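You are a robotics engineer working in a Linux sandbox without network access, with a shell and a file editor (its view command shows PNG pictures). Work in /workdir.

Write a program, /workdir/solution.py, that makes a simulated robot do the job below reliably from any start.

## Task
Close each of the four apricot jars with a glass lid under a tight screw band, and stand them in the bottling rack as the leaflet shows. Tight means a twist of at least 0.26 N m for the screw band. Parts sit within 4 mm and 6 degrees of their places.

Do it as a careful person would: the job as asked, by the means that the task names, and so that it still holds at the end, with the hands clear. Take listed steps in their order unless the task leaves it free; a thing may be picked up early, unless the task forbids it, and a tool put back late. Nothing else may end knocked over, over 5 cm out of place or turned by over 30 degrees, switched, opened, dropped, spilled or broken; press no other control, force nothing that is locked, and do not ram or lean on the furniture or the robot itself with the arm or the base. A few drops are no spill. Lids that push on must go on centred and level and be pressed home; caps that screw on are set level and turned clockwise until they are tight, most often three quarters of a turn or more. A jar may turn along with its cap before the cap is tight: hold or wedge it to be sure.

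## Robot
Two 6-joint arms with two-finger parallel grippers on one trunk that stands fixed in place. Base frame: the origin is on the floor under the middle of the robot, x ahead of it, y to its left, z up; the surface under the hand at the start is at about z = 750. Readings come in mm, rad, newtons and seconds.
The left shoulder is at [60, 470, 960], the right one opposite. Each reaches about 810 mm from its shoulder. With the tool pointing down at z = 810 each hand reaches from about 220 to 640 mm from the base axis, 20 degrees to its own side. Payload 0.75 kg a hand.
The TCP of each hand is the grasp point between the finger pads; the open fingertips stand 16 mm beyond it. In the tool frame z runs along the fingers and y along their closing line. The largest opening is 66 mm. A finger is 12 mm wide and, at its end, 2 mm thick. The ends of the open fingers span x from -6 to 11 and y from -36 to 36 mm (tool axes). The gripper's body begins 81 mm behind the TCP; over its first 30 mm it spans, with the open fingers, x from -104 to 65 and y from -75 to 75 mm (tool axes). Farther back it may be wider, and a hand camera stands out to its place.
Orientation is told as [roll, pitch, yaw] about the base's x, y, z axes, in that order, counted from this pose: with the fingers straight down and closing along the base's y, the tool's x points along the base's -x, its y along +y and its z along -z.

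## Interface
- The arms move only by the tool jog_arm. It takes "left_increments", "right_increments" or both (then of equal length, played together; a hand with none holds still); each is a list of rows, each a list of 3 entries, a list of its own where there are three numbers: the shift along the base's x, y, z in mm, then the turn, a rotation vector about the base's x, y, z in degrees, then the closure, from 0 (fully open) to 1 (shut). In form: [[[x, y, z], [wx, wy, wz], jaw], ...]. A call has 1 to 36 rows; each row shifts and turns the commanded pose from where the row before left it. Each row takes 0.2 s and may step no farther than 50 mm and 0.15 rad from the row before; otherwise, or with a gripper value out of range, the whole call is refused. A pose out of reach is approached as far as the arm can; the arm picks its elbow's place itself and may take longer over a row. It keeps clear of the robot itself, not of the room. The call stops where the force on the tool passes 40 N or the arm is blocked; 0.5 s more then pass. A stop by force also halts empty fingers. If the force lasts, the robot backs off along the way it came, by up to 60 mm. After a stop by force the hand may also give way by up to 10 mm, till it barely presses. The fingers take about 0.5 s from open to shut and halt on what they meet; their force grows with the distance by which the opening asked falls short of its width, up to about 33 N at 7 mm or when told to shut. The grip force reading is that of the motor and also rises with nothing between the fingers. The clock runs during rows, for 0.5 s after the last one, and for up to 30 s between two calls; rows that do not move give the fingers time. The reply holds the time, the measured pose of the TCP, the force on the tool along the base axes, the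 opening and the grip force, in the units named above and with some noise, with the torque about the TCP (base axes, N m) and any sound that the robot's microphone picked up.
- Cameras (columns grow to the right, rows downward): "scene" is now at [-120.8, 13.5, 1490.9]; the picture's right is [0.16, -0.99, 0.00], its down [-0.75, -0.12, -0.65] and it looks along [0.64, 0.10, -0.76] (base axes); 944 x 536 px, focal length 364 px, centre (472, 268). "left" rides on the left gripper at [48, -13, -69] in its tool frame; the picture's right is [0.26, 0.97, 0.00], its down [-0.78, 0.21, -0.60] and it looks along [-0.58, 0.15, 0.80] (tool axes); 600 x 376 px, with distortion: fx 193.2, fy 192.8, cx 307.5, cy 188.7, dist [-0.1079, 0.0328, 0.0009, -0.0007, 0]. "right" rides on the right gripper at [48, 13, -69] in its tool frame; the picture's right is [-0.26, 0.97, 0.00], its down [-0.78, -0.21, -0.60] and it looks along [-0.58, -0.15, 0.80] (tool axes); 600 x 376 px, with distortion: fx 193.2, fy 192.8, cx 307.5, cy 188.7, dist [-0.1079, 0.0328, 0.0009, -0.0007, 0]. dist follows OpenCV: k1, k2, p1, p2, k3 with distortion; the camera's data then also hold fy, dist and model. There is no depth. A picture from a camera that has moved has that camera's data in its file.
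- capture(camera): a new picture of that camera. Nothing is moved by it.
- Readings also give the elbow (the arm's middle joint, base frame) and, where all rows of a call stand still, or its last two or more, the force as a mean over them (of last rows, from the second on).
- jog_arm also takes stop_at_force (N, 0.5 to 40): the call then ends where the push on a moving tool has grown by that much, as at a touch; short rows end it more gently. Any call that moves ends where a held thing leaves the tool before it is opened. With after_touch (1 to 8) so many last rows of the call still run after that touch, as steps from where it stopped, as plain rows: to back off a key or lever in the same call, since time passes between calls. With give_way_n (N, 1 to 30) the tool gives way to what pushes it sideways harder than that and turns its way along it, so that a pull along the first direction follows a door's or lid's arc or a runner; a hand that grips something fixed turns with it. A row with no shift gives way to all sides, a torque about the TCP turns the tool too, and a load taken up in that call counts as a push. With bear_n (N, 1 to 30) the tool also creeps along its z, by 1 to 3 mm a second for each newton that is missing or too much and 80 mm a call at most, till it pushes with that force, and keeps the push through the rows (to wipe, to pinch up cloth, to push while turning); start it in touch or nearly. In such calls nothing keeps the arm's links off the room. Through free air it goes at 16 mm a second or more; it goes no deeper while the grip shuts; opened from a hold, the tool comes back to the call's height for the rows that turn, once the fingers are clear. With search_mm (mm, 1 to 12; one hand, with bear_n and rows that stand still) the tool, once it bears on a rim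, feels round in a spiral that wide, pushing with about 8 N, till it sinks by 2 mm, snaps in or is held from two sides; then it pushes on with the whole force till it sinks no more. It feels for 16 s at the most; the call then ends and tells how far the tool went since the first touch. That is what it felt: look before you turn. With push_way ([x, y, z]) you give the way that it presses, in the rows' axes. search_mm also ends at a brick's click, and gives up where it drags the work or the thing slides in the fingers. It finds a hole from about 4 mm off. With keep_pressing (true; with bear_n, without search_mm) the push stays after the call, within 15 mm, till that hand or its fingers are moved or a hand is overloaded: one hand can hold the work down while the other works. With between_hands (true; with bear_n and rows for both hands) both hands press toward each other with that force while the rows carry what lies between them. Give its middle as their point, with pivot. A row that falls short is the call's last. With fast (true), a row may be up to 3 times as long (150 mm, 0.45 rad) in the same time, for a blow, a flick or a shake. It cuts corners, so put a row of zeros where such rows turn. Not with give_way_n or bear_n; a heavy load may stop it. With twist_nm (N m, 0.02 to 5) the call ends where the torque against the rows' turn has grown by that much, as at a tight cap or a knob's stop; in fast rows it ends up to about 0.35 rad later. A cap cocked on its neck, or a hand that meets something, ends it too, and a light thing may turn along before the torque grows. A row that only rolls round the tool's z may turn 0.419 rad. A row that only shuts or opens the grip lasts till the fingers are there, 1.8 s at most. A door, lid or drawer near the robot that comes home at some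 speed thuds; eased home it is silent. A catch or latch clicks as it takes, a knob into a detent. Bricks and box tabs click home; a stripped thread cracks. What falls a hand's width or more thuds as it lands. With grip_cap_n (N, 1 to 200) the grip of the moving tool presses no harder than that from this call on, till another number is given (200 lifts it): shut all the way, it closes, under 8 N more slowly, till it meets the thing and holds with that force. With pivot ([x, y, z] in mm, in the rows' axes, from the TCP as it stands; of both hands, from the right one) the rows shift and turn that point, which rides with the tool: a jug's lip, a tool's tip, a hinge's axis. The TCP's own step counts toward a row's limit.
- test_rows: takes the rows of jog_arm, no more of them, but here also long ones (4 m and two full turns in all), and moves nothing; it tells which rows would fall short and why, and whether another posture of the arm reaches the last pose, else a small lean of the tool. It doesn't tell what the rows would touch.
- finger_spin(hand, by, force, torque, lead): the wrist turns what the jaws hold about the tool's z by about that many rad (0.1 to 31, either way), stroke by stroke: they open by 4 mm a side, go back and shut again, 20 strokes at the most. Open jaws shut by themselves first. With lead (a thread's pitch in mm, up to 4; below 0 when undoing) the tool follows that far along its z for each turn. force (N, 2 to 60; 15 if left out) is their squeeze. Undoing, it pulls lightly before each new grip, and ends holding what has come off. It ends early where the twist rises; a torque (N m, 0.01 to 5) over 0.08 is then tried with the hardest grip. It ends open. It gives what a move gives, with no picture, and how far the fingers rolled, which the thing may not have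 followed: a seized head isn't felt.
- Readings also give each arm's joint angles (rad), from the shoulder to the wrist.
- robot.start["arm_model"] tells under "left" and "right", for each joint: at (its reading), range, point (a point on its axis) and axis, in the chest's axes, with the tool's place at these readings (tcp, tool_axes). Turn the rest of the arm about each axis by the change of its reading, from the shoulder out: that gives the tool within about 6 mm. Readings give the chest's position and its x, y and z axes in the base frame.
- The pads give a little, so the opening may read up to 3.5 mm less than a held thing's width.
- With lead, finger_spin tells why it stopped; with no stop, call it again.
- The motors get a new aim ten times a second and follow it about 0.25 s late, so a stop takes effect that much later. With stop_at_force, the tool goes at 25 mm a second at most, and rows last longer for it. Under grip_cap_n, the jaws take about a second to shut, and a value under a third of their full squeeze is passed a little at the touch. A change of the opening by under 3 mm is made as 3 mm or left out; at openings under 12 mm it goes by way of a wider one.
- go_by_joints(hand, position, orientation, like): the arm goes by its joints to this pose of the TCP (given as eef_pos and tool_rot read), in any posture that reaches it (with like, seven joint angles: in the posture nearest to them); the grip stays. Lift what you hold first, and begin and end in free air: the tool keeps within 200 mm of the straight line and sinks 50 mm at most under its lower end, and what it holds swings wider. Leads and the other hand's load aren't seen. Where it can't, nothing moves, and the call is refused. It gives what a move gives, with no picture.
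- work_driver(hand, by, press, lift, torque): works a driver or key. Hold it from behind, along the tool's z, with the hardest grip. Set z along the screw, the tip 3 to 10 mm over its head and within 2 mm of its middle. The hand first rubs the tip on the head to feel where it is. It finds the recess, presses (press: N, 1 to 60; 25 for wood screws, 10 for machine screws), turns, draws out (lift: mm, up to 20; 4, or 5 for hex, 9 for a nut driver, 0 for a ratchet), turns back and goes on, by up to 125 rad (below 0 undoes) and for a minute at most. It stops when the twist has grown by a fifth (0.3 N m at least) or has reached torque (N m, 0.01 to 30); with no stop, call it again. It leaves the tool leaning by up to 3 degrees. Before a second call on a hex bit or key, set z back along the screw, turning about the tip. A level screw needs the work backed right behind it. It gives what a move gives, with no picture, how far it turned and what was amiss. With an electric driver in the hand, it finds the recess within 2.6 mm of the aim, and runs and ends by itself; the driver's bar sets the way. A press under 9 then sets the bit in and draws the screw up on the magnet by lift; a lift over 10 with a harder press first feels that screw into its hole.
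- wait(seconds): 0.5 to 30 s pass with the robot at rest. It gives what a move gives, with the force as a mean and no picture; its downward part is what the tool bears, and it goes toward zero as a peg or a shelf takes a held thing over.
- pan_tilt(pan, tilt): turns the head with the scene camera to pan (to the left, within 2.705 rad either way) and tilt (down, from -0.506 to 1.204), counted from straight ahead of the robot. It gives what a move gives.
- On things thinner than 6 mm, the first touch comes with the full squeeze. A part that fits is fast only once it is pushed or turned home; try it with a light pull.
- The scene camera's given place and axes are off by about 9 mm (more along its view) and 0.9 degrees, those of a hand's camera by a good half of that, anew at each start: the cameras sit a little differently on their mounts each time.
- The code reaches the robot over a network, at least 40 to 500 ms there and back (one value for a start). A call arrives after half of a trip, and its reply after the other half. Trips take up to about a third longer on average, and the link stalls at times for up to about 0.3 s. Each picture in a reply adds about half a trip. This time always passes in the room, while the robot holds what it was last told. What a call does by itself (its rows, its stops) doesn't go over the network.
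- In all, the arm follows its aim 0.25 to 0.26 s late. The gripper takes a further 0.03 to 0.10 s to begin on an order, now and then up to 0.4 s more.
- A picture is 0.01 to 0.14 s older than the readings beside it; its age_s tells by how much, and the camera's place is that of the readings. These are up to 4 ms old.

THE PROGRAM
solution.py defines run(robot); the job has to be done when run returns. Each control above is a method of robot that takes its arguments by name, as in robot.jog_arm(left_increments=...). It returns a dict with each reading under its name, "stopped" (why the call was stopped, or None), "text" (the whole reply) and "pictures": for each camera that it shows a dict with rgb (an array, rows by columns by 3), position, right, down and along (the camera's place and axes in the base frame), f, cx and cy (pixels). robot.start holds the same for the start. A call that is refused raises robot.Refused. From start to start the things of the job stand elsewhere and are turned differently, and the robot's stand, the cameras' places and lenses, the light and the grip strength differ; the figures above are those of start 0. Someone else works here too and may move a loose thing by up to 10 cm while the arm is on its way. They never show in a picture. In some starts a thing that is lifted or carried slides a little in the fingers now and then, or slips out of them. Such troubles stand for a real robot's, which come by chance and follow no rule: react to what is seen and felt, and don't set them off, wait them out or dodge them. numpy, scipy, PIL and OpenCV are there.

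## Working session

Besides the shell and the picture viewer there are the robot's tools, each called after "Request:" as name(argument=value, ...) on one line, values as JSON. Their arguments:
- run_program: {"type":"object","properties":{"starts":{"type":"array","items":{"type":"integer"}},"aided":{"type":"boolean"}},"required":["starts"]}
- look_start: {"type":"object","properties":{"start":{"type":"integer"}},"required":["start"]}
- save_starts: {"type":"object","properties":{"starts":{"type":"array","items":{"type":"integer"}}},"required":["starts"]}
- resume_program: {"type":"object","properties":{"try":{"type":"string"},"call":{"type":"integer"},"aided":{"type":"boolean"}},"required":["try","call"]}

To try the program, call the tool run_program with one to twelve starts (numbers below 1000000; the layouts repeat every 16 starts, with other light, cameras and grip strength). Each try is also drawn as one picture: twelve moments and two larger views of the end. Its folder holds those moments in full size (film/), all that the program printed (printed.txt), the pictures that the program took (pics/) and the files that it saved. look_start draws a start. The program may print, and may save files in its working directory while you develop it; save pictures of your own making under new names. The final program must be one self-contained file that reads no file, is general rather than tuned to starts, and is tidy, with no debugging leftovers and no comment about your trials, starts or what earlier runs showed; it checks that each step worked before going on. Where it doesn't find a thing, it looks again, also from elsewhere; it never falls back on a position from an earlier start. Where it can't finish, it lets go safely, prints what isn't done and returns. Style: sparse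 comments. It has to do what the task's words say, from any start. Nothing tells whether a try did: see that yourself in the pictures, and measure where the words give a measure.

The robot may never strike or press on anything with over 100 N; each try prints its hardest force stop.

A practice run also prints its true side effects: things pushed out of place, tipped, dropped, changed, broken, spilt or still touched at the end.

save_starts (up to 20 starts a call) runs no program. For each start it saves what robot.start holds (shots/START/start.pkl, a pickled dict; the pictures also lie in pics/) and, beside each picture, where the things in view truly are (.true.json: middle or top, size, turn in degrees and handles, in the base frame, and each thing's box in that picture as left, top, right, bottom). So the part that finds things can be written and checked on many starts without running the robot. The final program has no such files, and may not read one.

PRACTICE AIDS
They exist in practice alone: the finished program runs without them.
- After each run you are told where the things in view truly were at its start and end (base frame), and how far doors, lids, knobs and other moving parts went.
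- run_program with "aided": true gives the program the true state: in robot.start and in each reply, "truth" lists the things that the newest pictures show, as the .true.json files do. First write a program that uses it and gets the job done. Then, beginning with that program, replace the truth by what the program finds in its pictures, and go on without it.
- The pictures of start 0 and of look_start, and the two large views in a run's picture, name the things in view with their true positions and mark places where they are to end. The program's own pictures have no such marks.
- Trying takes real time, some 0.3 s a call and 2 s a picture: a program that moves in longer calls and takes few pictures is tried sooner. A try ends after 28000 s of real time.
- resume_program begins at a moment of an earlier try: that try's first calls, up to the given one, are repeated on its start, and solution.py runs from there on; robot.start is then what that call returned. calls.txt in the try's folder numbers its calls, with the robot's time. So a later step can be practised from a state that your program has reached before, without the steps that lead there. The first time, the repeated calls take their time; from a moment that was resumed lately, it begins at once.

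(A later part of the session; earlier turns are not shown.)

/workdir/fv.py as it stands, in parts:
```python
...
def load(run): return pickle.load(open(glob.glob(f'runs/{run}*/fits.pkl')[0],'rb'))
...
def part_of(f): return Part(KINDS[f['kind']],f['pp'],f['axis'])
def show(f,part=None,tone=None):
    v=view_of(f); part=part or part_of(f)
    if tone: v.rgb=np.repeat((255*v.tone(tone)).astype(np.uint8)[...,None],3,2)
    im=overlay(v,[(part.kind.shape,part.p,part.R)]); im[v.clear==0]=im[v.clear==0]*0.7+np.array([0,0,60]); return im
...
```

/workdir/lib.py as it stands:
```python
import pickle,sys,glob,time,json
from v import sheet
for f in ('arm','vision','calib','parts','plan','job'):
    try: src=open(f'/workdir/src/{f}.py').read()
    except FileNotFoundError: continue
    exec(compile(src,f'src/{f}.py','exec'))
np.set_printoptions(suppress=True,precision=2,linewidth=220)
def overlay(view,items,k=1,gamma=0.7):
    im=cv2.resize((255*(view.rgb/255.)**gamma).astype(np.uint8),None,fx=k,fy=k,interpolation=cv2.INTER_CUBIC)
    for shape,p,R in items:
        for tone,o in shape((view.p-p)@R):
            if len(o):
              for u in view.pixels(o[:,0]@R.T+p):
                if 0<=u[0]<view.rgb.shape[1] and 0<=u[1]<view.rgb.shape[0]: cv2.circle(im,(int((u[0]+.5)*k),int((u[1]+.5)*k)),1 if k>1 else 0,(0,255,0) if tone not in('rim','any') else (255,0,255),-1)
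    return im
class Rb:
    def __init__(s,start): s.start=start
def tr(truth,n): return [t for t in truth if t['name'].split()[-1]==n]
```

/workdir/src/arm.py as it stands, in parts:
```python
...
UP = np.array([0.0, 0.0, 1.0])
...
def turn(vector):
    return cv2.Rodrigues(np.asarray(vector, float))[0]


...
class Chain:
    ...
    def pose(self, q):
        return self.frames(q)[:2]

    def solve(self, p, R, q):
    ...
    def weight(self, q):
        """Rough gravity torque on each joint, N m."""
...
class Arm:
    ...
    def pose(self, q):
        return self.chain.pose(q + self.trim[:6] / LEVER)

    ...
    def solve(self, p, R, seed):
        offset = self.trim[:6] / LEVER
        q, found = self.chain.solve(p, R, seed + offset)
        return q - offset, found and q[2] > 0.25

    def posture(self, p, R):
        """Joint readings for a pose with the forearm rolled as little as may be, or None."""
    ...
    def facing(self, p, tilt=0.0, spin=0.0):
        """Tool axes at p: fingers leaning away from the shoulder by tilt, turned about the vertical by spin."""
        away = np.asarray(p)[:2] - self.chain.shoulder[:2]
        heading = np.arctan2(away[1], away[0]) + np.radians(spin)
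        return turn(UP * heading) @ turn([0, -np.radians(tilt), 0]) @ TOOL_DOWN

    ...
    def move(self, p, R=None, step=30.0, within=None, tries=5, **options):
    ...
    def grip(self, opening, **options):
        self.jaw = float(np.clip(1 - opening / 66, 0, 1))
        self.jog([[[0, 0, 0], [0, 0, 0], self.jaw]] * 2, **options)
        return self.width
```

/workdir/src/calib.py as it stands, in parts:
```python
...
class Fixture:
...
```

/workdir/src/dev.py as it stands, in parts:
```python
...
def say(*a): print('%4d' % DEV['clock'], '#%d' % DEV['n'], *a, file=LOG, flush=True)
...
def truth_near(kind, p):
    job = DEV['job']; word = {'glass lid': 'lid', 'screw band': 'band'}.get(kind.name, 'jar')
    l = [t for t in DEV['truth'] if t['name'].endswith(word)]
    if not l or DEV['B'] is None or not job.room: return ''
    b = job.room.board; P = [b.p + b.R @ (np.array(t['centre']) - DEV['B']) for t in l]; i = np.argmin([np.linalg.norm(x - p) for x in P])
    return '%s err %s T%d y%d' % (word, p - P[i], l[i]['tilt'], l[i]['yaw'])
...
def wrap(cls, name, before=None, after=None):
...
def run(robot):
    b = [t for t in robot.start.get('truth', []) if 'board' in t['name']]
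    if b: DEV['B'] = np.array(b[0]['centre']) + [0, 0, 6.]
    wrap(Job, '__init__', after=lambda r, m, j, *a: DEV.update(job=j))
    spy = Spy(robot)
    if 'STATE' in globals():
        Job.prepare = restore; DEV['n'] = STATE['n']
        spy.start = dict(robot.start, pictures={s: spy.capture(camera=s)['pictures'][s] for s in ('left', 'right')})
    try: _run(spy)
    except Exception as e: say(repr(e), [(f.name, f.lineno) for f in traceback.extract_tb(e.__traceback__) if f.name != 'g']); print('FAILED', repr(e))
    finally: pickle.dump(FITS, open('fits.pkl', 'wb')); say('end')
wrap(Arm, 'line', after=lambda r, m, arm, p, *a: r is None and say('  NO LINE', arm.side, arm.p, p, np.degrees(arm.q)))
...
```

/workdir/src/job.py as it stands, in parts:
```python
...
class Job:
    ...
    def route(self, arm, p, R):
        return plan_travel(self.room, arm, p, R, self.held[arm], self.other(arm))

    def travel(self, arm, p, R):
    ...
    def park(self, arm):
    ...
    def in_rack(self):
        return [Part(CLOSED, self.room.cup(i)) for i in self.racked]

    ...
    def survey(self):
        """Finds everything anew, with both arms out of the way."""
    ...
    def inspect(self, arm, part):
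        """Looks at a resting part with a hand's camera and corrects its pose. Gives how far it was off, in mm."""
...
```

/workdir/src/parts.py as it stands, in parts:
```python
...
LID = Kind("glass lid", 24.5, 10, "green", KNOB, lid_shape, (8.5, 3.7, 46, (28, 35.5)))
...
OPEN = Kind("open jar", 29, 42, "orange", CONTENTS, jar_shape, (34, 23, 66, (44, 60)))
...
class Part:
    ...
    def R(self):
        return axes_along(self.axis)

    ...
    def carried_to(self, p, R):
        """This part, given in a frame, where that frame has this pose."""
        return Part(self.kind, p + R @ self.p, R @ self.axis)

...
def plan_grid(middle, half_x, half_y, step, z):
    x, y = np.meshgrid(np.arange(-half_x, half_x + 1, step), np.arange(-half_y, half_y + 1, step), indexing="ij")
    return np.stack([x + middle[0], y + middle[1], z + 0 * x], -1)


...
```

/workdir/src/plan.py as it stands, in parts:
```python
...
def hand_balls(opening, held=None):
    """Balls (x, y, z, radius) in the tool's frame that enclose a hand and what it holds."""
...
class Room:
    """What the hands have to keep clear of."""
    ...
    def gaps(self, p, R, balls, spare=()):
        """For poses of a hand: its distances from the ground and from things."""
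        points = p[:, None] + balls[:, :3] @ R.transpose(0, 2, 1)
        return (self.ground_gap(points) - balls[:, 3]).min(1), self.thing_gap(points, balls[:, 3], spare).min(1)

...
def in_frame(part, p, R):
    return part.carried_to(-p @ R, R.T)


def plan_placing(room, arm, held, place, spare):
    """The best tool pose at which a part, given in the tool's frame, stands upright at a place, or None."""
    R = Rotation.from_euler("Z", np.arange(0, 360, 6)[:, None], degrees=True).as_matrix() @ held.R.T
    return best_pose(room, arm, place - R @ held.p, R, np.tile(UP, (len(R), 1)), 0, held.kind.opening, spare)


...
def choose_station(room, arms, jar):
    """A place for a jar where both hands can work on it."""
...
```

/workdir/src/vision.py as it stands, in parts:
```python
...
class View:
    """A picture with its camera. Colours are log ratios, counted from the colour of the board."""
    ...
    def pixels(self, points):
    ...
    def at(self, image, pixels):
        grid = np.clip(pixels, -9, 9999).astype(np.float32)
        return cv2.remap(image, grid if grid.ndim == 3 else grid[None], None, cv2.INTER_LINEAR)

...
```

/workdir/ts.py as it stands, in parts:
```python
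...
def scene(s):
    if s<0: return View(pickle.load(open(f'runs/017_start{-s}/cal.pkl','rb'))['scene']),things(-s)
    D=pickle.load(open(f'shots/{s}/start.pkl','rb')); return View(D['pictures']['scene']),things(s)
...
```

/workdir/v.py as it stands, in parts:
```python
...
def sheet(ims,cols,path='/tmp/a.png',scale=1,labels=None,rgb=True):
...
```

```bash
cd /workdir; sed -n '357,366p' runs/032_start51/calls.txt | cut -c1-400; head -8 runs/032_start48/log.txt | cut -c1-250; sed -n '1,20p' runs/032_start48/calls.txt | cut -c1-160; cat fv.py; ls runs/032_start51/pics | tail -30 | tr '\n' ' '
```

```text
357 479.4 s jog_arm
358 480.8 s jog_arm
359 481.2 s capture
360 483.2 s jog_arm
361 484.6 s go_by_joints
362 485.8 s wait
363 486.9 s wait
364 488.3 s jog_arm
365 489.8 s jog_arm
366 491.9 s go_by_joints
   5 #5 survey j(431,-216,T65)1.2 j(476,311)1.3 j(405,114)1.2 j(638,-51)1.0 b(668,-197,T22)1.5 b(650,-322)1.7 b(365,281)1.6 b(567,279)1.5 l(380,-303)1.7 l(483,-303)1.7 l(424,192)1.6 l(504,145)1.7
  21 #17 !! TROUBLE in travel no clear way for the left arm
  21 #17 hands off
  23 #19 !! TROUBLE in travel no clear way for the left arm
  23 #19   NO LINE left [ 404.4   39.3 1012. ] [ 398.1   47.1 1052. ] [ 51.4  53.6  12.5  -0.3 113.8   0.5]
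  28 #24 survey j(432,-216,T65)1.2 j(434,263)1.2 j(405,114)1.2 j(638,-51)1.0 b(668,-197,T22)1.5 b(650,-322)1.7 b(365,281)1.6 b(567,279)1.5 l(424,192)1.6 l(380,-303)1.7 l(483,-303)1.7 l(504,145)1.6
  90 #71 prepared [array([-3. , -0.9,  1.2,  6.4, -0.4, -2.3, -2.7,  0.8, -2.2,  0.5,  1.8,  0.1]), array([-2. ,  0.1, -1.7,  7. , -2.1,  2.2,  4.4,  0.2, -9.2,  0.1, -1.7,  0.2])] [2.2 2.3 0. ]
  90 #72 survey j(449,-223,T65)1.2 j(450,256)1.2 j(421,107)1.2 j(656,-57)1.0 b(686,-204,T22)1.5 b(668,-329)1.7 b(382,273)1.6 b(583,271)1.5 l(440,185)1.6 l(399,-311)1.7 l(502,-311)1.7 l(521,138)1.7
1 2.4 s go_by_joints
2 4.4 s go_by_joints
3 5.5 s pan_tilt
4 5.9 s capture
5 6.6 s capture
6 9.4 s go_by_joints
7 9.8 s capture
8 11.0 s go_by_joints
9 11.3 s capture
10 13.4 s go_by_joints
11 13.8 s capture
12 16.1 s go_by_joints
13 16.4 s capture
14 17.9 s go_by_joints
15 18.3 s capture
16 21.0 s go_by_joints
17 21.3 s capture
18 22.8 s wait
19 23.9 s wait
20 25.3 s jog_arm
from lib import *
KINDS={k.name:k for k in (LID,BAND,OPEN,LIDDED,BANDED,CLOSED)}
def load(run): return pickle.load(open(glob.glob(f'runs/{run}*/fits.pkl')[0],'rb'))
def view_of(f):
    v=View(f['pic']); v.p,v.R=f['p'],f['R']; v.balance(f['white']); v.clear=np.unpackbits(f['clear'])[:v.clear.size].reshape(v.clear.shape); return v
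def part_of(f): return Part(KINDS[f['kind']],f['pp'],f['axis'])
def show(f,part=None,tone=None):
    v=view_of(f); part=part or part_of(f)
    if tone: v.rgb=np.repeat((255*v.tone(tone)).astype(np.uint8)[...,None],3,2)
    im=overlay(v,[(part.kind.shape,part.p,part.R)]); im[v.clear==0]=im[v.clear==0]*0.7+np.array([0,0,60]); return im
if __name__=='__main__':
    F=load(sys.argv[1]); ns=list(map(int,sys.argv[2:])); S=[f for f in F if f['n'] in ns]
    sheet([show(f) for f in S],2 if len(S)<5 else 3,labels=['%d %s'%(f['n'],f['tag']) for f in S])
373_left.json 373_left.png 383_left.json 383_left.png 385_scene.json 385_scene.png 387_left.json 387_left.png 389_left.json 389_left.png 396_left.json 396_left.png 404_scene.json 404_scene.png 406_right.json 406_right.png 410_right.json 410_right.png 422_scene.json 422_scene.png 424_right.json 424_right.png 430_scene.json 430_scene.png 432_right.json 432_right.png 438_scene.json 438_scene.png 440_right.json 440_right.png 
```

```bash
cd /workdir; cat src/vision.py; cat v.py; cat res.sh build.sh
```

```text
LEVER = 200.0


def twisted(p, R, twist):
    """A pose shifted by twist[:3] and turned in place by twist[3:] / LEVER."""
    return p + twist[:3], turn(twist[3:] / LEVER) @ R


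def twist_between(p0, R0, p1, R1):
    return np.r_[p1 - p0, LEVER * turn_of(R1 @ R0.T)]


def ramp(x, low, high):
    return np.clip((x - low) / (high - low), 0, 1)


TONES = {
    "board": lambda light, red, yellow: ramp(red + yellow, 0.33, -0.02),
    "bright": lambda light, red, yellow: ramp(light - 1.5 * (red + yellow), -0.7, 0.1),
    "metal": lambda light, red, yellow: ramp(0.4 * red + yellow, 0.01, -0.11),
    "rim": lambda light, red, yellow: 3 * light,
    "orange": lambda light, red, yellow: ramp(red + 0.3 * yellow, 0.2, 0.48) * ramp(red - 0.4 * yellow, -0.08, 0),
    "syrup": lambda light, red, yellow: 0.7 * (light + red + yellow),
    "gold": lambda light, red, yellow: ramp(yellow - 1.6 * red, -0.05, 0.15) * ramp(yellow, 0.15, 0.5),
    "green": lambda light, red, yellow: ramp(red, -0.02, -0.18) * ramp(yellow, 0.22, 0.1),
    "khaki": lambda light, red, yellow: ramp(yellow - 1.6 * red, 0.05, 0.15) * ramp(yellow, 0.5, 0.35),
    "any": lambda light, red, yellow: np.dstack([1.5 * light, 4 * red, 2.5 * yellow]),
}


class View:
    """A picture with its camera. Colours are log ratios, counted from the colour of the board."""

    def __init__(self, picture):
        self.rgb = np.asarray(picture["rgb"])
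        self.p = np.array(picture["position"], float)
        self.R = Rotation.from_matrix(np.array([picture["right"], picture["down"], picture["along"]]).T).as_matrix()
        self.focal = np.array([picture["f"], picture.get("fy", picture["f"])])
        self.middle = np.array([picture["cx"], picture["cy"]])
        self.lens = picture.get("dist", [0] * 5)
        r, g, b = cv2.split(np.log(cv2.GaussianBlur(self.rgb.astype(np.float32), (0, 0), 0.7) + 4))
        self.raw = np.dstack([g, r - g, g - b])
        self.clear = np.ones(g.shape, np.uint8)
        self.balance(np.array([5, 0.04, 0.12]))

    def balance(self, white):
        self.white, self.tones = white, {}

    def tone(self, name):
        if name not in self.tones:
            self.tones[name] = TONES[name](*cv2.split(self.raw - np.float32(self.white))).astype(np.float32)
        return self.tones[name]

    def pixels(self, points):
        local = (points - self.p) @ self.R
        xy = local[..., :2] / np.maximum(local[..., 2:], 1e-3)
        xy = xy * np.minimum(1, 4 / (np.linalg.norm(xy, axis=-1, keepdims=True) + 1e-9))
        x, y, rr = xy[..., 0], xy[..., 1], (xy ** 2).sum(-1)
        k1, k2, p1, p2, k3 = self.lens
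        gain = 1 + rr * (k1 + rr * (k2 + rr * k3))
        return self.middle + self.focal * np.stack([x * gain + 2 * p1 * x * y + p2 * (rr + 2 * x * x),
                                                    y * gain + 2 * p2 * x * y + p1 * (rr + 2 * y * y)], -1)

    def at(self, image, pixels):
        grid = np.clip(pixels, -9, 9999).astype(np.float32)
        return cv2.remap(image, grid if grid.ndim == 3 else grid[None], None, cv2.INTER_LINEAR)

    def edges(self, outline, tone, reach):
        """For outline points (point, tangent, outward): pixels to the edge, its strength, and pixels per mm."""
        points, along, outward = outline.transpose(1, 0, 2)
        spot = self.pixels(points)
        slope = np.stack([self.pixels(points + 0.1 * e) - spot for e in np.eye(3)], -1) * 10
        tangent = unit(np.einsum("nij,nj->ni", slope, along))
        normal = tangent[:, ::-1] * [1, -1]
        gain = np.einsum("ni,nij->nj", normal, slope)
        side = np.where((gain * outward).sum(1) < 0, -1, 1)[:, None]
        normal, gain = normal * side, gain * side
        steps = np.arange(-int(2 * reach) - 4, int(2 * reach) + 5) / 2
        line = spot[:, None] + steps[:, None] * normal[:, None]
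        profile = sum(self.at(self.tone(tone), line + s * tangent[:, None]) for s in (-1.5, 0, 1.5)) / 3
        inner, centre, outer = profile[:, :-6], profile[:, 3:-3], profile[:, 6:]
        if tone == "any":
            strength = np.linalg.norm(inner - outer, axis=2)
        elif tone == "rim":
            strength = 2 * centre - inner - outer - 0.5 * np.abs(inner - outer)
        else:
            strength = inner - outer
        steps, rows = steps[3:-3], np.arange(len(spot))
        usable = self.at(self.clear, line)
        usable = (usable[:, :-6] & usable[:, 6:]) > 0
        merit = np.minimum(strength, 0.4 + 0.2 * strength) * np.exp(-0.5 * (steps / reach) ** 2) * usable
        best = merit[:, 1:-1].argmax(1) + 1
        for _ in range(2):
            best = np.clip(best + np.sign(strength[rows, best + 1] - strength[rows, best - 1]).astype(int)
                           * (np.maximum(strength[rows, best + 1], strength[rows, best - 1]) > strength[rows, best]),
                           1, len(steps) - 2)
        before, peak, after = (strength[rows, best + k] for k in (-1, 0, 1))
        offset = steps[best] + 0.25 * np.clip((after - before) / (2 * peak - before - after + 1e-6), -1, 1)
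        seen = usable[:, len(steps) // 2]
        found = ramp(peak, 0.08, 0.3) * seen * usable[rows, best] * (peak >= np.maximum(before, after))
        return offset, found, gain, seen


def circle(radius, height, count=32, middle=(0, 0)):
    angle = (np.arange(count) + 0.5) * 2 * np.pi / count
    out = np.stack([np.cos(angle), np.sin(angle), 0 * angle], 1)
    return np.stack([radius * out + [*middle, height], cross(UP, out), out], 1)


def stroke(a, b, outward, count):
    a, b = np.asarray(a, float), np.asarray(b, float)
    points = a + (np.arange(count)[:, None] + 0.5) / count * (b - a)
    return np.stack(np.broadcast_arrays(points, unit(b - a), np.asarray(outward, float)), 1)


def slab(half_x, half_y, top, eye, spacing):
    """The top edges of a flat box: those whose side face shows from eye, and the others."""
    parts = [np.zeros((0, 3, 3))], [np.zeros((0, 3, 3))]
    for out, half, length in (([1, 0, 0], half_x, half_y), ([-1, 0, 0], half_x, half_y),
                              ([0, 1, 0], half_y, half_x), ([0, -1, 0], half_y, half_x)):
        out = np.array(out, float)
        middle, along = half * out + UP * top, cross(UP, out) * length
        parts[int(eye @ out < half)].append(stroke(middle - along, middle + along, out, int(2 * length / spacing)))
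    return np.vstack(parts[0]), np.vstack(parts[1])


def contour(profile, eye, count=36):
    """The outline of a convex round body with this (radius, height) profile, as seen from eye."""
    profile = np.array([(0, profile[0][1]), *profile, (0, profile[-1][1])], float)
    normals = unit(np.diff(profile, axis=0)[:, ::-1] * [1, -1])
    out = circle(1, 0, count)[:, 2]
    facing = [nr * (out @ eye - r) + nh * (eye[2] - h) > 0 for (r, h), (nr, nh) in zip(profile, normals)]
    parts = []
    for i in range(1, len(normals)):
        (r, h), (nr, nh) = profile[i], normals[i]
        ring = circle(r, h, count)
        ring[:, 2] = ring[:, 0] - UP * profile[:, 1].mean()
        parts.append(ring[facing[i - 1] != facing[i]])
        grazing = (r - nh * (eye[2] - h) / nr) / (np.hypot(*eye[:2]) + 1e-9) if nr > 0.01 else 2
        for side in (-1, 1) if abs(grazing) < 1 else ():
            angle = np.arctan2(eye[1], eye[0]) + side * np.arccos(grazing)
            way, (r1, h1) = np.array([np.cos(angle), np.sin(angle), 0]), profile[i + 1]
            parts.append(stroke(r * way + h * UP, r1 * way + h1 * UP, nr * way + nh * UP, int((h1 - h) / 6) + 1))
    return np.vstack(parts)


def board_shape(eye):
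    return list(zip(("bright", "board"), slab(150, 370, 0, eye, 8)))


def rack_shape(eye):
    return [("metal", np.vstack(slab(88, 88, 3.8, eye, 8))),
            ("rim", np.vstack([circle(33.7, 31.5, 28, cup) for cup in CUPS]))]


CUPS = [(x, y) for x in (45, -45) for y in (-45, 45)]


def match(view, shape, p, R, reach):
    """Edges near a body's outline: their offsets, weights, pixels per twist of the body, and which are in view."""
    found = []
    for tone, outline in shape((view.p - p) @ R):
        if len(outline):
            outline = outline @ R.T
            lever = outline[:, 0].copy()
            outline[:, 0] += p
            offset, weight, gain, seen = view.edges(outline, tone, reach)
            found.append((offset, weight, np.hstack([gain, cross(lever, gain) / LEVER]), seen))
    return [np.concatenate(part) for part in zip(*found)]


def align(view, shape, p, R, expected, stiffness, reaches):
    """Moves a body till its outline lies on the picture's edges; stiffness ties it to the expected pose."""
    for reach in reaches:
        offset, weight, gain, seen = match(view, shape, p, R, reach)
        pull, step = twist_between(p, R, *expected), np.zeros(6)
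        for scale in (reach / 2, reach / 3, reach / 4):
            w = weight / (1 + ((offset - gain @ step) / scale) ** 2) / max(1, scale) ** 2
            firmness = (gain.T * w) @ gain + stiffness
            step = np.linalg.solve(firmness, (gain.T * w) @ offset + stiffness @ pull)
        p, R = twisted(p, R, step)
    hits = (weight * np.exp(-0.5 * (offset - gain @ step) ** 2)).sum()
    return p, R, hits, seen.sum(), firmness
import cv2,numpy as np
def sheet(ims,cols,path='/tmp/a.png',scale=1,labels=None,rgb=True):
    out=[]
    for i,im in enumerate(ims):
        im=np.ascontiguousarray(im[...,::-1] if rgb else im)
        if scale!=1: im=cv2.resize(im,None,fx=scale,fy=scale,interpolation=cv2.INTER_CUBIC if scale>1 else cv2.INTER_AREA)
        else: im=im.copy()
        cv2.putText(im,str(labels[i] if labels is not None else i),(5,18),0,0.6,(0,255,255),2); out.append(im)
    while len(out)%cols: out.append(np.zeros_like(out[0]))
    cv2.imwrite(path,np.vstack([np.hstack(out[i:i+cols]) for i in range(0,len(out),cols)]))
#!/bin/bash
# usage: res.sh RUN LINE [extra]  -> builds a dev solution that resumes from that checkpoint; prints the call number
cd /workdir
echo "STATE = $(sed -n ${2}p runs/$1/states.txt)" > /tmp/state.py
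./build.sh dev /tmp/state.py $3
python3 -c "exec(open('/tmp/state.py').read()); print('call',STATE['n'])"
#!/bin/bash
# usage: build.sh [final | dev [extra files]]
cd /workdir
cat src/arm.py src/vision.py src/calib.py src/parts.py src/plan.py src/job.py > solution.py
if [ "$1" != final ]; then shift; cat src/dev.py "$@" >> solution.py; fi
python3 -c "import ast;ast.parse(open('solution.py').read())"
```

```bash
cd /workdir; cat > /tmp/q.py <<'E'
import sys; sys.path.insert(0,'/workdir')
from fv import *
import json
F=load('032_start51')
fs=sorted(glob.glob('runs/032_start51/pics/*_scene.png'))
print([f.split('/')[-1] for f in fs])
ims=[cv2.imread(f)[130:400,260:740][...,::-1] for f in fs[-6:-3]]
S=[f for f in F if f['n'] in (359,)]
ims=[cv2.resize(i,(600,376),interpolation=cv2.INTER_CUBIC) for i in ims]+[show(f) for f in S]
sheet(ims,2)
E
python3 /tmp/q.py
```

```text
['000_scene.png', '005_scene.png', '006_scene.png', '064_scene.png', '065_scene.png', '090_scene.png', '126_scene.png', '155_scene.png', '165_scene.png', '197_scene.png', '224_scene.png', '250_scene.png', '275_scene.png', '299_scene.png', '310_scene.png', '319_scene.png', '328_scene.png', '360_scene.png', '385_scene.png', '404_scene.png', '422_scene.png', '430_scene.png', '438_scene.png']
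```

View /tmp/a.png

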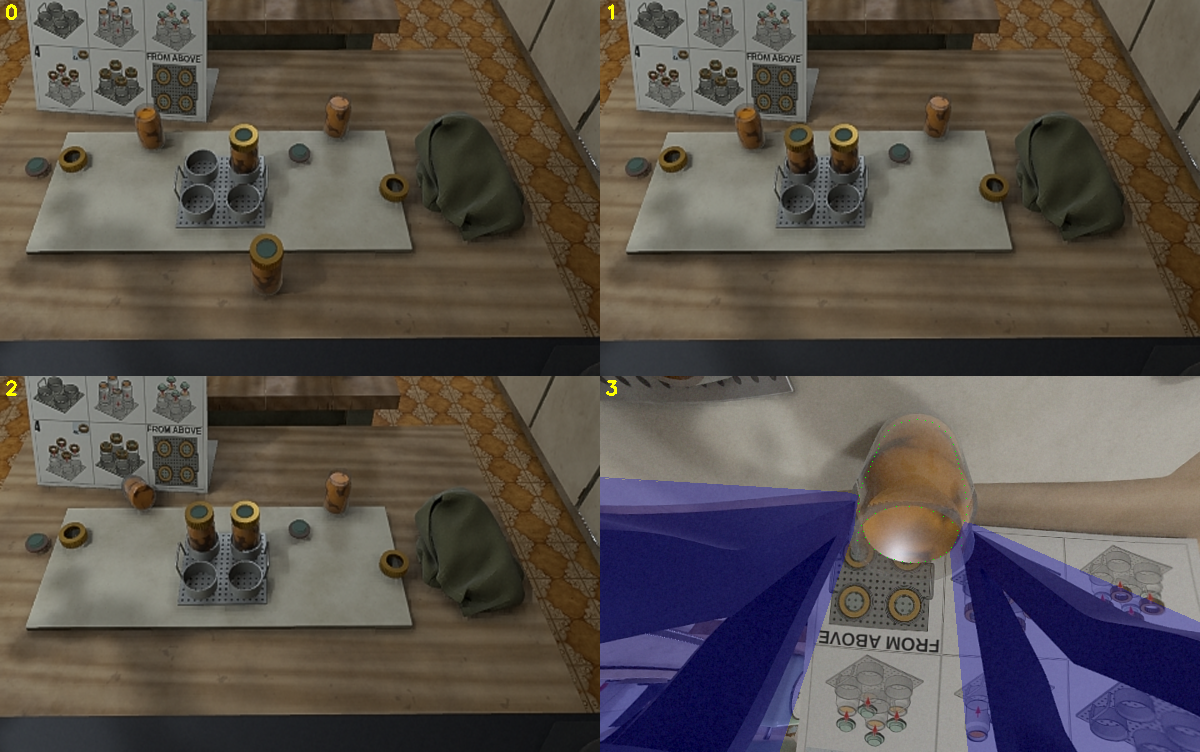

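```bash
cd /workdir; cat lib.py; python3 - <<'E'
import json,glob
t=json.load(open(glob.glob('shots/3/pics/*scene.true.json')[0]))
print(type(t)); 
for x in (t if isinstance(t,list) else t.get('things',t)): print(str(x)[:200])
E
ls runs/032_start51/pics | grep -c true
```

```text
import pickle,sys,glob,time,json
from v import sheet
for f in ('arm','vision','calib','parts','plan','job'):
    try: src=open(f'/workdir/src/{f}.py').read()
    except FileNotFoundError: continue
    exec(compile(src,f'src/{f}.py','exec'))
np.set_printoptions(suppress=True,precision=2,linewidth=220)
def overlay(view,items,k=1,gamma=0.7):
    im=cv2.resize((255*(view.rgb/255.)**gamma).astype(np.uint8),None,fx=k,fy=k,interpolation=cv2.INTER_CUBIC)
    for shape,p,R in items:
        for tone,o in shape((view.p-p)@R):
            if len(o):
              for u in view.pixels(o[:,0]@R.T+p):
                if 0<=u[0]<view.rgb.shape[1] and 0<=u[1]<view.rgb.shape[0]: cv2.circle(im,(int((u[0]+.5)*k),int((u[1]+.5)*k)),1 if k>1 else 0,(0,255,0) if tone not in('rim','any') else (255,0,255),-1)
    return im
class Rb:
    def __init__(s,start): s.start=start
def tr(truth,n): return [t for t in truth if t['name'].split()[-1]==n]
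<class 'dict'>
{'name': 'apricot preserve jar', 'centre': [636.0, 257.0, 804.0], 'size': [58.0, 58.0, 84.0], 'yaw': 3.0, 'tilt': 0, 'foot_top_z': [762.0, 846.0]}
{'name': 'glass jar lid', 'centre': [573.0, 502.0, 760.0], 'size': [49.0, 49.0, 20.0], 'yaw': -84.0, 'tilt': 0, 'foot_top_z': [750.0, 770.0], 'box': [319, 281, 336, 293]}
{'name': 'apricot preserve jar', 'centre': [667.0, -163.0, 804.0], 'size': [58.0, 58.0, 84.0], 'yaw': -160.0, 'tilt': 0, 'foot_top_z': [762.0, 846.0]}
{'name': 'glass jar lid', 'centre': [463.0, -155.0, 772.0], 'size': [49.0, 49.0, 20.0], 'yaw': -91.0, 'tilt': 0, 'foot_top_z': [762.0, 782.0], 'box': [535, 319, 553, 334]}
{'name': 'apricot preserve jar', 'centre': [475.0, 250.0, 804.0], 'size': [58.0, 58.0, 84.0], 'yaw': -90.0, 'tilt': 0, 'foot_top_z': [762.0, 846.0], 'box': [386, 289, 410, 323]}
{'name': 'glass jar lid', 'centre': [508.0, 329.0, 772.0], 'size': [49.0, 49.0, 20.0], 'yaw': -135.0, 'tilt': 0, 'foot_top_z': [762.0, 782.0], 'box': [367, 297, 384, 310]}
{'name': 'apricot preserve jar', 'centre': [475.0, -70.0, 804.0], 'size': [58.0, 58.0, 84.0], 'yaw': -90.0, 'tilt': 0, 'foot_top_z': [762.0, 846.0], 'box': [503, 297, 526, 329]}
{'name': 'glass jar lid', 'centre': [595.0, -75.0, 772.0], 'size': [49.0, 49.0, 20.0], 'yaw': -124.0, 'tilt': 0, 'foot_top_z': [762.0, 782.0], 'box': [506, 284, 522, 296]}
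{'name': 'screw band', 'centre': [580.0, 420.0, 771.0], 'size': [57.0, 57.0, 18.0], 'yaw': -90.0, 'tilt': 0, 'foot_top_z': [762.0, 780.0], 'box': [343, 276, 364, 293]}
{'name': 'screw band', 'centre': [382.0, -204.0, 771.0], 'size': [57.0, 57.0, 18.0], 'yaw': 55.0, 'tilt': 0, 'foot_top_z': [762.0, 780.0], 'box': [554, 341, 579, 364]}
{'name': 'screw band', 'centre': [474.0, 457.0, 771.0], 'size': [57.0, 57.0, 18.0], 'yaw': -44.0, 'tilt': 0, 'foot_top_z': [762.0, 780.0], 'box': [317, 300, 340, 319]}
{'name': 'screw band', 'centre': [501.0, -266.0, 771.0], 'size': [57.0, 57.0, 18.0], 'yaw': -72.0, 'tilt': 0, 'foot_top_z': [762.0, 780.0], 'box': [572, 308, 594, 328]}
{'name': 'bottling rack', 'centre': [505.0, 90.0, 784.0], 'size': [191.0, 176.0, 44.0], 'yaw': -90.0, 'tilt': 0, 'foot_top_z': [762.0, 806.0], 'box': [422, 283, 491, 338]}
{'name': 'bottling board', 'centre': [520.0, 90.0, 756.0], 'size': [740.0, 300.0, 12.0], 'yaw': -90.0, 'tilt': 0, 'foot_top_z': [750.0, 762.0], 'box': [313, 267, 596, 362]}
0
```

```bash
cd /workdir; cat > /tmp/q.py <<'E'
import sys; sys.path.insert(0,'/workdir')
from lib import *
ims=[]
for s in range(16):
    st=pickle.load(open(f'shots/{s}/start.pkl','rb')); v=View(st['pictures']['scene'])
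    T=json.load(open(glob.glob(f'shots/{s}/pics/*scene.true.json')[0])); T=T['things'] if 'things' in T else T
    b=[t for t in T if 'board' in t['name']][0]; c=np.array(b['centre']); R=turn(UP*np.radians(b['yaw']+90))
    g=plan_grid([260,0],160,700,3.5,0)[::-1,::-1]; P=g@R.T+[c[0],c[1],750]
    im=v.at(v.rgb,v.pixels(P)); im=(255*(im/255.)**0.7).astype(np.uint8)
    for x in (150,200,250): im[int((420-x)/3.5),::4]=(255,0,0)
    for y in (-400,-200,0,200,400): im[::4,int((700-y)/3.5)]=(0,0,255)
    ims.append(im)
sheet(ims,3)
E
python3 /tmp/q.py
```

```text
(no output)
```

View /tmp/a.png

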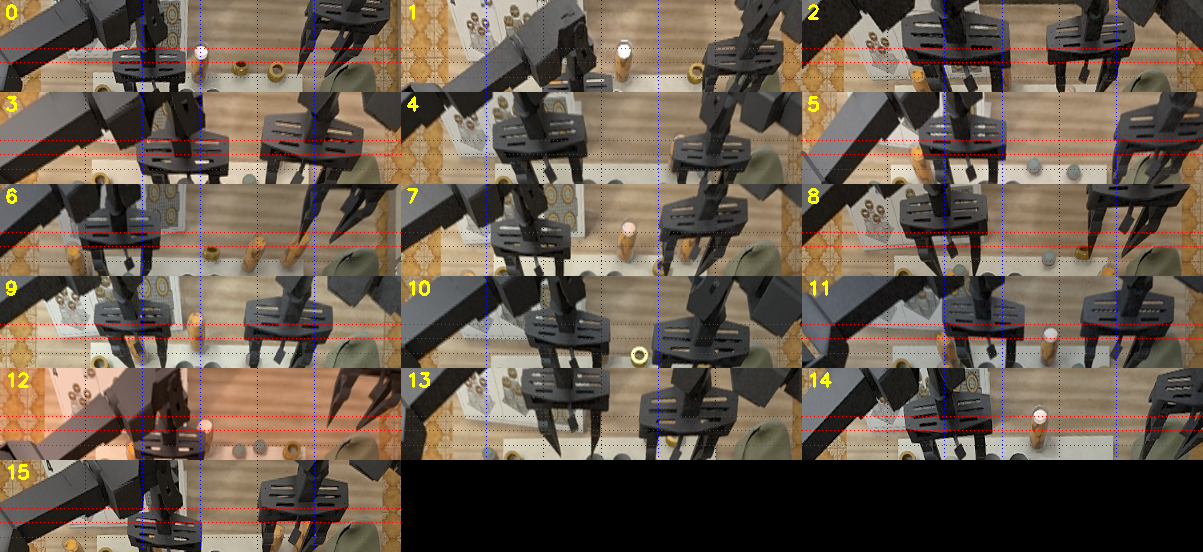

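```bash
cd /workdir; cat > /tmp/q.py <<'E'
import sys; sys.path.insert(0,'/workdir')
from lib import *
ims=[]
for s in (48,49,50,51):
    S=eval(open(f'runs/032_start{s}/states.txt').readline())
    f=sorted(glob.glob(f'runs/032_start{s}/pics/*_scene.png'))[4]
    pic=json.load(open(f[:-3]+'json')); pic['rgb']=cv2.imread(f)[...,::-1]
    v=View(pic); v.p,v.R=map(np.array,S['eye']); bp,bR=map(np.array,S['fx'][0])
    im=cv2.resize((255*(v.rgb/255.)**0.7).astype(np.uint8),None,fx=2,fy=2,interpolation=cv2.INTER_CUBIC)
    C=np.array([(215,60,-12),(215,440,-12),(285,440,245),(285,60,245)],float)
    u=v.pixels(C@bR.T+bp)
    cv2.polylines(im,[np.int32(u*2+1)],True,(255,0,0),1)
    c=np.int32(u.mean(0)*2); ims.append(im[c[1]-170:c[1]+200,c[0]-280:c[0]+280])
sheet(ims,2)
E
python3 /tmp/q.py
```

```text
(no output)
```

View /tmp/a.png

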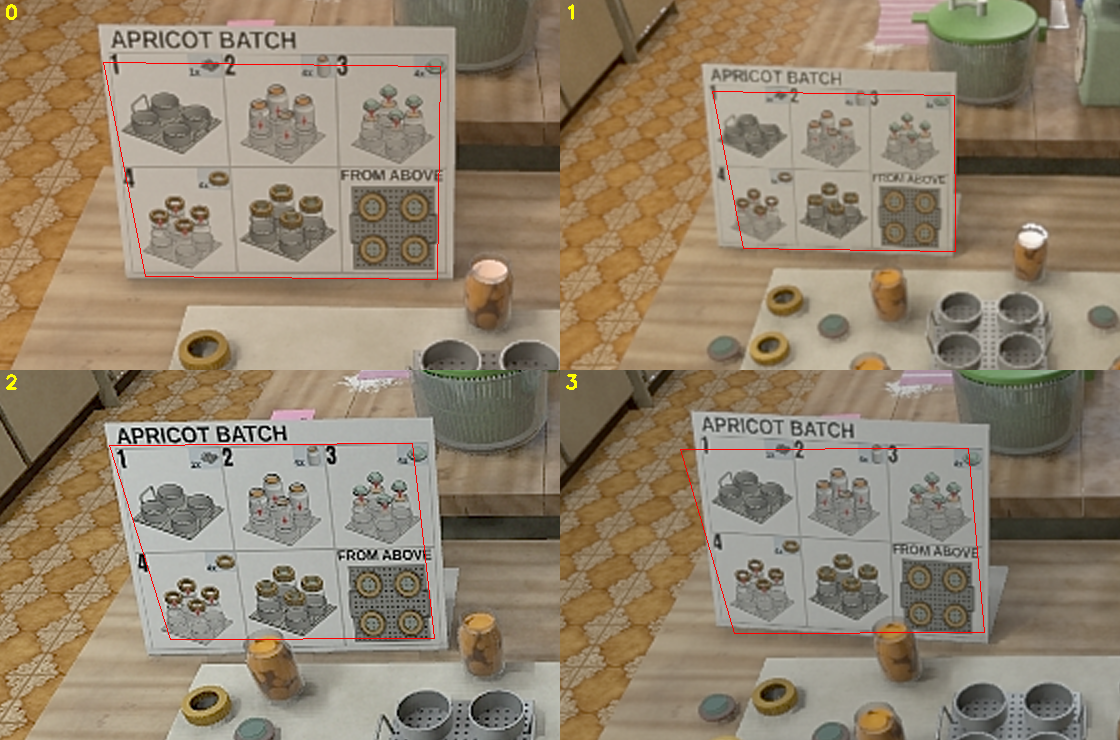

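```bash
cd /workdir; cat > rs.py <<'E'
from fv import *
def state(run,line,start=None):
    S=eval(open(f'runs/{run}/states.txt').readlines()[line]); A=np.array
    st=pickle.load(open(f'shots/{int(run.split("start")[1])%16}/start.pkl','rb'))
    j=Job(Rb(st))
    for i,a in enumerate(j.arms): a.trim=A(S['trim'][i]); p=a.chain.shoulder+[250,120*a.sign,40]; setpose(a,p,a.facing(p))
    j.room=Room(*[Fixture(s,x[0],A(x[1])) for s,x in zip((board_shape,rack_shape),S['fx'])]); j.racked=set(S['racked']); j.room.parts=j.in_rack()
    return j,S
def setpose(a,p,R,w=66): a.q=a.posture(p,R); a.p,a.R=a.pose(a.q); a.width=w
E
cat > /tmp/q.py <<'E'
import sys; sys.path.insert(0,'/workdir')
from rs import *
L=[eval(l)['n'] for l in open('runs/032_start51/states.txt')]; print(L)
j,S=state('032_start51',L.index(346)); F=load('032_start51'); f=[f for f in F if f['n']==359][0]
a=j.arms[0]; setpose(a,*f['tool'],50); held=in_frame(part_of(f),a.p,a.R); j.held[a]=held
st=choose_station(j.room,j.arms,Part(OPEN,UP)); pl=plan_placing(j.room,a,held,st,[])
r=j.route(a,pl.p+50*UP,pl.R); print(st,r, np.degrees(a.q))
q0=a.solve(a.p+r[0]*UP,a.R,a.q)[0]
for q in np.linspace(q0,r[1][0],12):
    p,R=a.pose(q); print(p,held.carried_to(p,R).p,np.round(j.room.gaps(p[None],R[None],hand_balls(50,held)),1).ravel(), a.chain.weight(q)[1])
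E
python3 /tmp/q.py
```

```text
[52, 72, 103, 129, 139, 166, 192, 216, 240, 263, 274, 283, 292, 322, 346, 366, 384, 392, 400]
[320   0 792] (70, [array([ 0.69,  0.52,  1.06,  0.05,  1.16, -0.01]), array([ 1.05,  0.52,  1.43,  0.05,  0.93, -0.  ])], 0) [19.02 48.64 50.36  3.1  66.88 -1.43]
[636.54 257.85 942.12] [638.94 257.43 897.9 ] [92.6 88.7] 10.173790635567117
[627.79 239.9  948.19] [630.75 239.16 904.01] [98.9 70.9] 10.08299306673791
[618.27 222.38 954.17] [621.79 221.3  910.03] [104.6  51.8] 9.987566270524006
[608.03 205.33 960.05] [612.08 203.87 915.98] [110.1  33.9] 9.887589684016758
[597.08 188.77 965.84] [601.63 186.9  921.83] [115.6  20.1] 9.783146090818644
[585.46 172.76 971.52] [590.49 170.44 927.58] [121.   19.7] 9.674321556505676
[573.18 157.3  977.09] [578.67 154.5  933.23] [126.3  24.3] 9.561205361584964
[560.29 142.44 982.54] [566.21 139.13 938.78] [131.5  29.5] 9.443889931999047
[546.81 128.2  987.87] [553.13 124.34 944.21] [136.6  34.6] 9.322470767230392
[532.79 114.6  993.08] [539.47 110.18 949.52] [141.6  39.6] 9.197046366061441
[518.25 101.68 998.16] [525.27  96.65 954.72] [146.5  45.8] 9.06771815004718
[ 503.22   89.44 1003.1 ] [510.54  83.79 959.79] [151.2  53.3] 8.93459038475916
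```

```bash
cd /workdir; cp -r src old/src_b; cat >> src/dev.py <<'E'
MOVES = []
def _fb(arm, path, *a, **k): return dict(side=arm.side, q0=arm.q.copy(), slack0=arm.slack.copy(), path=np.array(path), n=DEV['n'], held=bool(DEV['job'] and DEV['job'].held[arm]), w=arm.width, opt=list(k))
wrap(Arm, 'follow', before=_fb, after=lambda r, m, arm, *a, **k: MOVES.append(dict(m, q1=arm.q.copy(), slack1=arm.slack.copy(), ok=r, F=arm.reply[arm.side + '_wrist_force'])))
E
sed -i "s/finally: pickle.dump(FITS, open('fits.pkl', 'wb'));/finally: pickle.dump(FITS, open('fits.pkl', 'wb')); pickle.dump(MOVES, open('moves.pkl', 'wb'));/" src/dev.py
cat > /tmp/ex.py <<'E'
def step(j):
    j.survey()
    for kind,near,arm,hs,op in ((LID,(383,-8),j.arms[1],np.arange(25,9,-1.),56),(OPEN,(373,327),j.arms[0],np.arange(55,5,-3.),66)):
        part=min([p for p in j.room.parts if p.kind is kind],key=lambda p:np.hypot(*(p.p[:2]-near)))
        R=arm.facing(part.p); arm.grip(op); j.travel(arm,part.p+(hs[0]+50)*UP,R); j.inspect(arm,part)
        arm.move(part.p+(hs[0]+15)*UP,R,within=1); j.inspect(arm,part)
        for h in hs:
            arm.move(part.p+h*UP,R,within=0.4,tries=2); z0=arm.p[2]-part.p[2]
            w=arm.grip(0); say('H',kind.name,h,'tip %.1f -> %.1f'%(z0-16,arm.p[2]-part.p[2]-16),w,arm.reply[arm.side+'_finger_force'],truth_near(kind,part.p)); arm.grip(op)
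        arm.move(part.p+90*UP,R); j.park(arm)
    raise KeyError
Job.step=step
E
./res.sh 032_start50 1 /tmp/ex.py
```

```text
call 52
```

Request:
resume_program(try="032_start50", call=52, aided=true)

```text
start 50: the program ran to its end; ended at 307 s after 142 calls; force stops 13, the hardest at 53 N; side effects: none; picture: runs/033_start50/film.png
truly, at the start (base frame, mm): apricot preserve jar middle [618.0, 385.0, 804.0], turned -75.0 degrees; glass jar lid middle [384.0, 437.0, 772.0], turned -29.0 degrees; apricot preserve jar middle [556.0, -89.0, 804.0], turned -27.0 degrees; glass jar lid middle [601.0, -178.0, 772.0], turned 38.0 degrees; apricot preserve jar middle [378.0, 325.0, 804.0], turned -151.0 degrees; glass jar lid middle [533.0, 396.0, 772.0], turned -113.0 degrees; apricot preserve jar middle [661.0, 122.0, 804.0], turned 64.0 degrees; glass jar lid middle [387.0, -11.0, 772.0], turned -76.0 degrees; screw band middle [580.0, 470.0, 771.0], turned -90.0 degrees; screw band middle [402.0, -209.0, 771.0], turned -152.0 degrees; screw band middle [424.0, 524.0, 767.0], turned -108.0 degrees; screw band middle [509.0, -194.0, 771.0], turned 0.0 degrees; bottling rack middle [505.0, 140.0, 784.0], turned -90.0 degrees; bottling board middle [520.0, 140.0, 756.0], turned -90.0 degrees; khaki shorts middle [541.0, -374.0, 783.0], its own corners (two of the hem, then the upper outer ends) [[551.0, -328.0, 751.0], [422.0, -337.0, 751.0], [423.0, -441.0, 756.0], [571.0, -467.0, 752.0]], the middle of its top edge [465.0, -394.0, 751.0], 18% lying open
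truly, at the end (base frame, mm): apricot preserve jar middle [618.0, 385.0, 804.0], turned -75.0 degrees; glass jar lid middle [384.0, 437.0, 772.0], turned -29.0 degrees; apricot preserve jar middle [556.0, -89.0, 804.0], turned -27.0 degrees; glass jar lid middle [601.0, -178.0, 772.0], turned 37.0 degrees; apricot preserve jar middle [401.0, 346.0, 804.0], turned -156.0 degrees; glass jar lid middle [533.0, 396.0, 772.0], turned -113.0 degrees; apricot preserve jar middle [661.0, 122.0, 804.0], turned 64.0 degrees; glass jar lid middle [403.0, 12.0, 772.0], turned -22.0 degrees; screw band middle [580.0, 470.0, 771.0], turned -90.0 degrees; screw band middle [402.0, -209.0, 771.0], turned -152.0 degrees; screw band middle [424.0, 524.0, 767.0], turned -108.0 degrees; screw band middle [509.0, -194.0, 771.0], turned 0.0 degrees; khaki shorts middle [541.0, -374.0, 783.0], its own corners (two of the hem, then the upper outer ends) [[551.0, -328.0, 751.0], [422.0, -337.0, 751.0], [423.0, -441.0, 756.0], [571.0, -467.0, 752.0]], the middle of its top edge [465.0, -394.0, 751.0], 18% lying open
FAILED KeyError()
```

```bash
cd /workdir; grep -E "H |inspect|reply" runs/033_start50/log.txt | cut -c1-170
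```

```text
 101 #58   inspect r glass lid [383.7  -8.9 772. ] T0 s1.73 lid err [-0.9 -0.8 -0. ] T0 y-76 change 0.8
 104 #60   inspect r glass lid [383.7  -8.7 772. ] T0 s1.65 lid err [-0.9 -0.7 -0. ] T0 y-76 change 0.2
 109 #63 H glass lid 25.0 tip 9.7 -> 13.7 0.0 24.1 lid err [ 0.1 -1.7 -0. ] T0 y-76
 114 #67 H glass lid 24.0 tip 7.6 -> 8.9 31.8 33.1 lid err [ 0.1 -1.7 -1. ] T0 y-76
 120 #71 H glass lid 23.0 tip 3.0 -> 6.3 31.8 33.7 lid err [-0.9 -3.7 -2. ] T0 y-76
 125 #75 H glass lid 22.0 tip 2.3 -> 2.2 30.7 32.9 lid err [-1.9 -3.7 -0. ] T0 y-75
 131 #79 H glass lid 21.0 tip 5.1 -> 8.6 31.8 33.0 lid err [-0.9 -5.7 -2. ] T0 y-76
 137 #83 H glass lid 20.0 tip -0.5 -> -0.7 45.1 33.1 lid err [-1.9 -5.7 -0. ] T0 y-75
 141 #86 H glass lid 19.0 tip 3.3 -> 4.5 31.1 32.8 lid err [-1.9 -5.7 -0. ] T0 y-75
 147 #90 H glass lid 18.0 tip 0.4 -> 0.4 44.8 32.9 lid err [-3.9 -7.7 -0. ] T0 y-81
 153 #94 H glass lid 17.0 tip 1.3 -> 3.7 0.0 25.4 lid err [-11.8 -20.7  -0. ] T0 y-36
 158 #98 H glass lid 16.0 tip -3.1 -> -2.2 0.0 25.5 lid err [-13.8 -23.7  -0. ] T0 y-30
 164 #102 H glass lid 15.0 tip 1.1 -> 2.4 0.0 24.8 lid err [-14.8 -23.7  -0. ] T0 y-27
 170 #106 H glass lid 14.0 tip -1.5 -> -0.2 0.0 23.7 lid err [-14.8 -23.7  -0. ] T0 y-27
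 176 #110 H glass lid 13.0 tip -8.8 -> -9.0 0.0 24.1 lid err [-14.8 -23.7  -0. ] T0 y-27
 182 #114 H glass lid 12.0 tip -2.2 -> -1.7 0.0 25.7 lid err [-16.8 -23.7  -0. ] T0 y-22
 187 #118 H glass lid 11.0 tip -7.9 -> -6.8 0.0 26.2 lid err [-16.8 -23.7  -0. ] T0 y-22
 193 #122 H glass lid 10.0 tip -4.4 -> -3.4 0.0 25.7 lid err [-16.8 -23.7  -0. ] T0 y-22
 203 #128   inspect l open jar [374.7 328.6 804. ] T0 s0.98 jar err [ 0.4  0.7 -0. ] T0 y-151 change 1.6
 207 #131   inspect l open jar [374.7 328.3 804. ] T0 s0.86 jar err [ 0.4  0.4 -0. ] T0 y-151 change 0.3
 212 #134 H open jar 55.0 tip 39.6 -> 44.3 3.7 33.4 jar err [ -9.5 -21.6  -9. ] T0 y-150
 217 #138 H open jar 52.0 tip 31.8 -> 31.9 3.7 32.9 jar err [ -5.5 -23.6  -0. ] T1 y-137
 223 #142 H open jar 49.0 tip 34.3 -> 33.6 3.7 33.2 jar err [ -7.5 -21.6  -0. ] T0 y-141
 229 #146 H open jar 46.0 tip 31.2 -> 31.4 4.1 32.8 jar err [ -7.5 -21.6  -0. ] T1 y-140
 233 #149    reply jog_arm stopped in row 1 (left hand): the force on the tool passed its limit at 53 N (the readings are from after the stop); the commanded pose is now 
 235 #150 H open jar 43.0 tip 35.3 -> 35.2 4.4 33.5 jar err [-10.5 -21.7  -5. ] T15 y-145
 240 #154    reply jog_arm stopped in row 1 (left hand): the force on the tool passed its limit at 42 N (the readings are from after the stop); the commanded pose is now 
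 240 #154 H open jar 40.0 tip 31.1 -> 31.6 4.4 0.1 jar err [-14.4 -32.7  -0. ] T0 y-142
 246 #158    reply jog_arm stopped in row 1 (left hand): the force on the tool passed its limit at 50 N (the readings are from after the stop); the commanded pose is now 
 246 #158 H open jar 37.0 tip 31.2 -> 33.3 59.9 0.0 jar err [-13.4 -32.7  -0. ] T0 y-141
 250 #161    reply jog_arm stopped in row 1 (left hand): the force on the tool passed its limit at 46 N (the readings are from after the stop); the commanded pose is now 
 252 #162 H open jar 34.0 tip 31.1 -> 34.5 4.1 33.0 jar err [-15.5 -26.7  -1. ] T3 y-145
 256 #165    reply jog_arm stopped in row 1 (left hand): the force on the tool passed its limit at 44 N (the readings are from after the stop); the commanded pose is now 
 258 #166 H open jar 31.0 tip 31.6 -> 35.5 3.3 32.9 jar err [-19.5 -24.7  -1. ] T2 y-156
 262 #169    reply jog_arm stopped in row 1 (left hand): the force on the tool passed its limit at 48 N (the readings are from after the stop); the commanded pose is now 
 264 #170 H open jar 28.0 tip 31.3 -> 35.0 3.7 33.2 jar err [-18.5 -22.7  -0. ] T1 y-151
 267 #172    reply jog_arm stopped in row 1 (left hand): the force on the tool passed its limit at 44 N (the readings are from after the stop); the commanded pose is now 
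 269 #173 H open jar 25.0 tip 31.5 -> 35.2 4.1 32.6 jar err [-16.5 -21.7  -0. ] T0 y-147
 273 #175    reply jog_arm stopped in row 4 (left hand): the force on the tool passed its limit at 48 N (the readings are from after the stop); the commanded pose is now 
 274 #176 H open jar 22.0 tip 31.8 -> 35.9 4.1 33.1 jar err [-16.5 -21.7  -2. ] T0 y-148
 278 #178    reply jog_arm stopped in row 4 (left hand): the force on the tool passed its limit at 49 N (the readings are from after the stop); the commanded pose is now 
 280 #179 H open jar 19.0 tip 31.9 -> 34.4 3.7 33.0 jar err [-17.5 -20.7  -0. ] T0 y-150
 284 #181    reply jog_arm stopped in row 4 (left hand): the force on the tool passed its limit at 42 N (the readings are from after the stop); the commanded pose is now 
 285 #182 H open jar 16.0 tip 31.9 -> 35.0 3.7 32.8 jar err [-18.5 -20.7  -1. ] T0 y-151
 289 #184    reply jog_arm stopped in row 3 (left hand): the force on the tool passed its limit at 50 N (the readings are from after the stop); the commanded pose is now 
 291 #185 H open jar 13.0 tip 31.8 -> 34.5 3.7 33.4 jar err [-19.5 -20.7  -0. ] T1 y-152
 294 #187    reply jog_arm stopped in row 4 (left hand): the force on the tool passed its limit at 49 N (the readings are from after the stop); the commanded pose is now 
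 296 #188 H open jar 10.0 tip 31.9 -> 34.9 3.0 32.8 jar err [-21.5 -19.7  -1. ] T1 y-156
 300 #190    reply jog_arm stopped in row 4 (left hand): the force on the tool passed its limit at 49 N (the readings are from after the stop); the commanded pose is now 
 301 #191 H open jar 7.0 tip 32.0 -> 34.2 3.0 32.8 jar err [-22.5 -19.7  -1. ] T1 y-156
```

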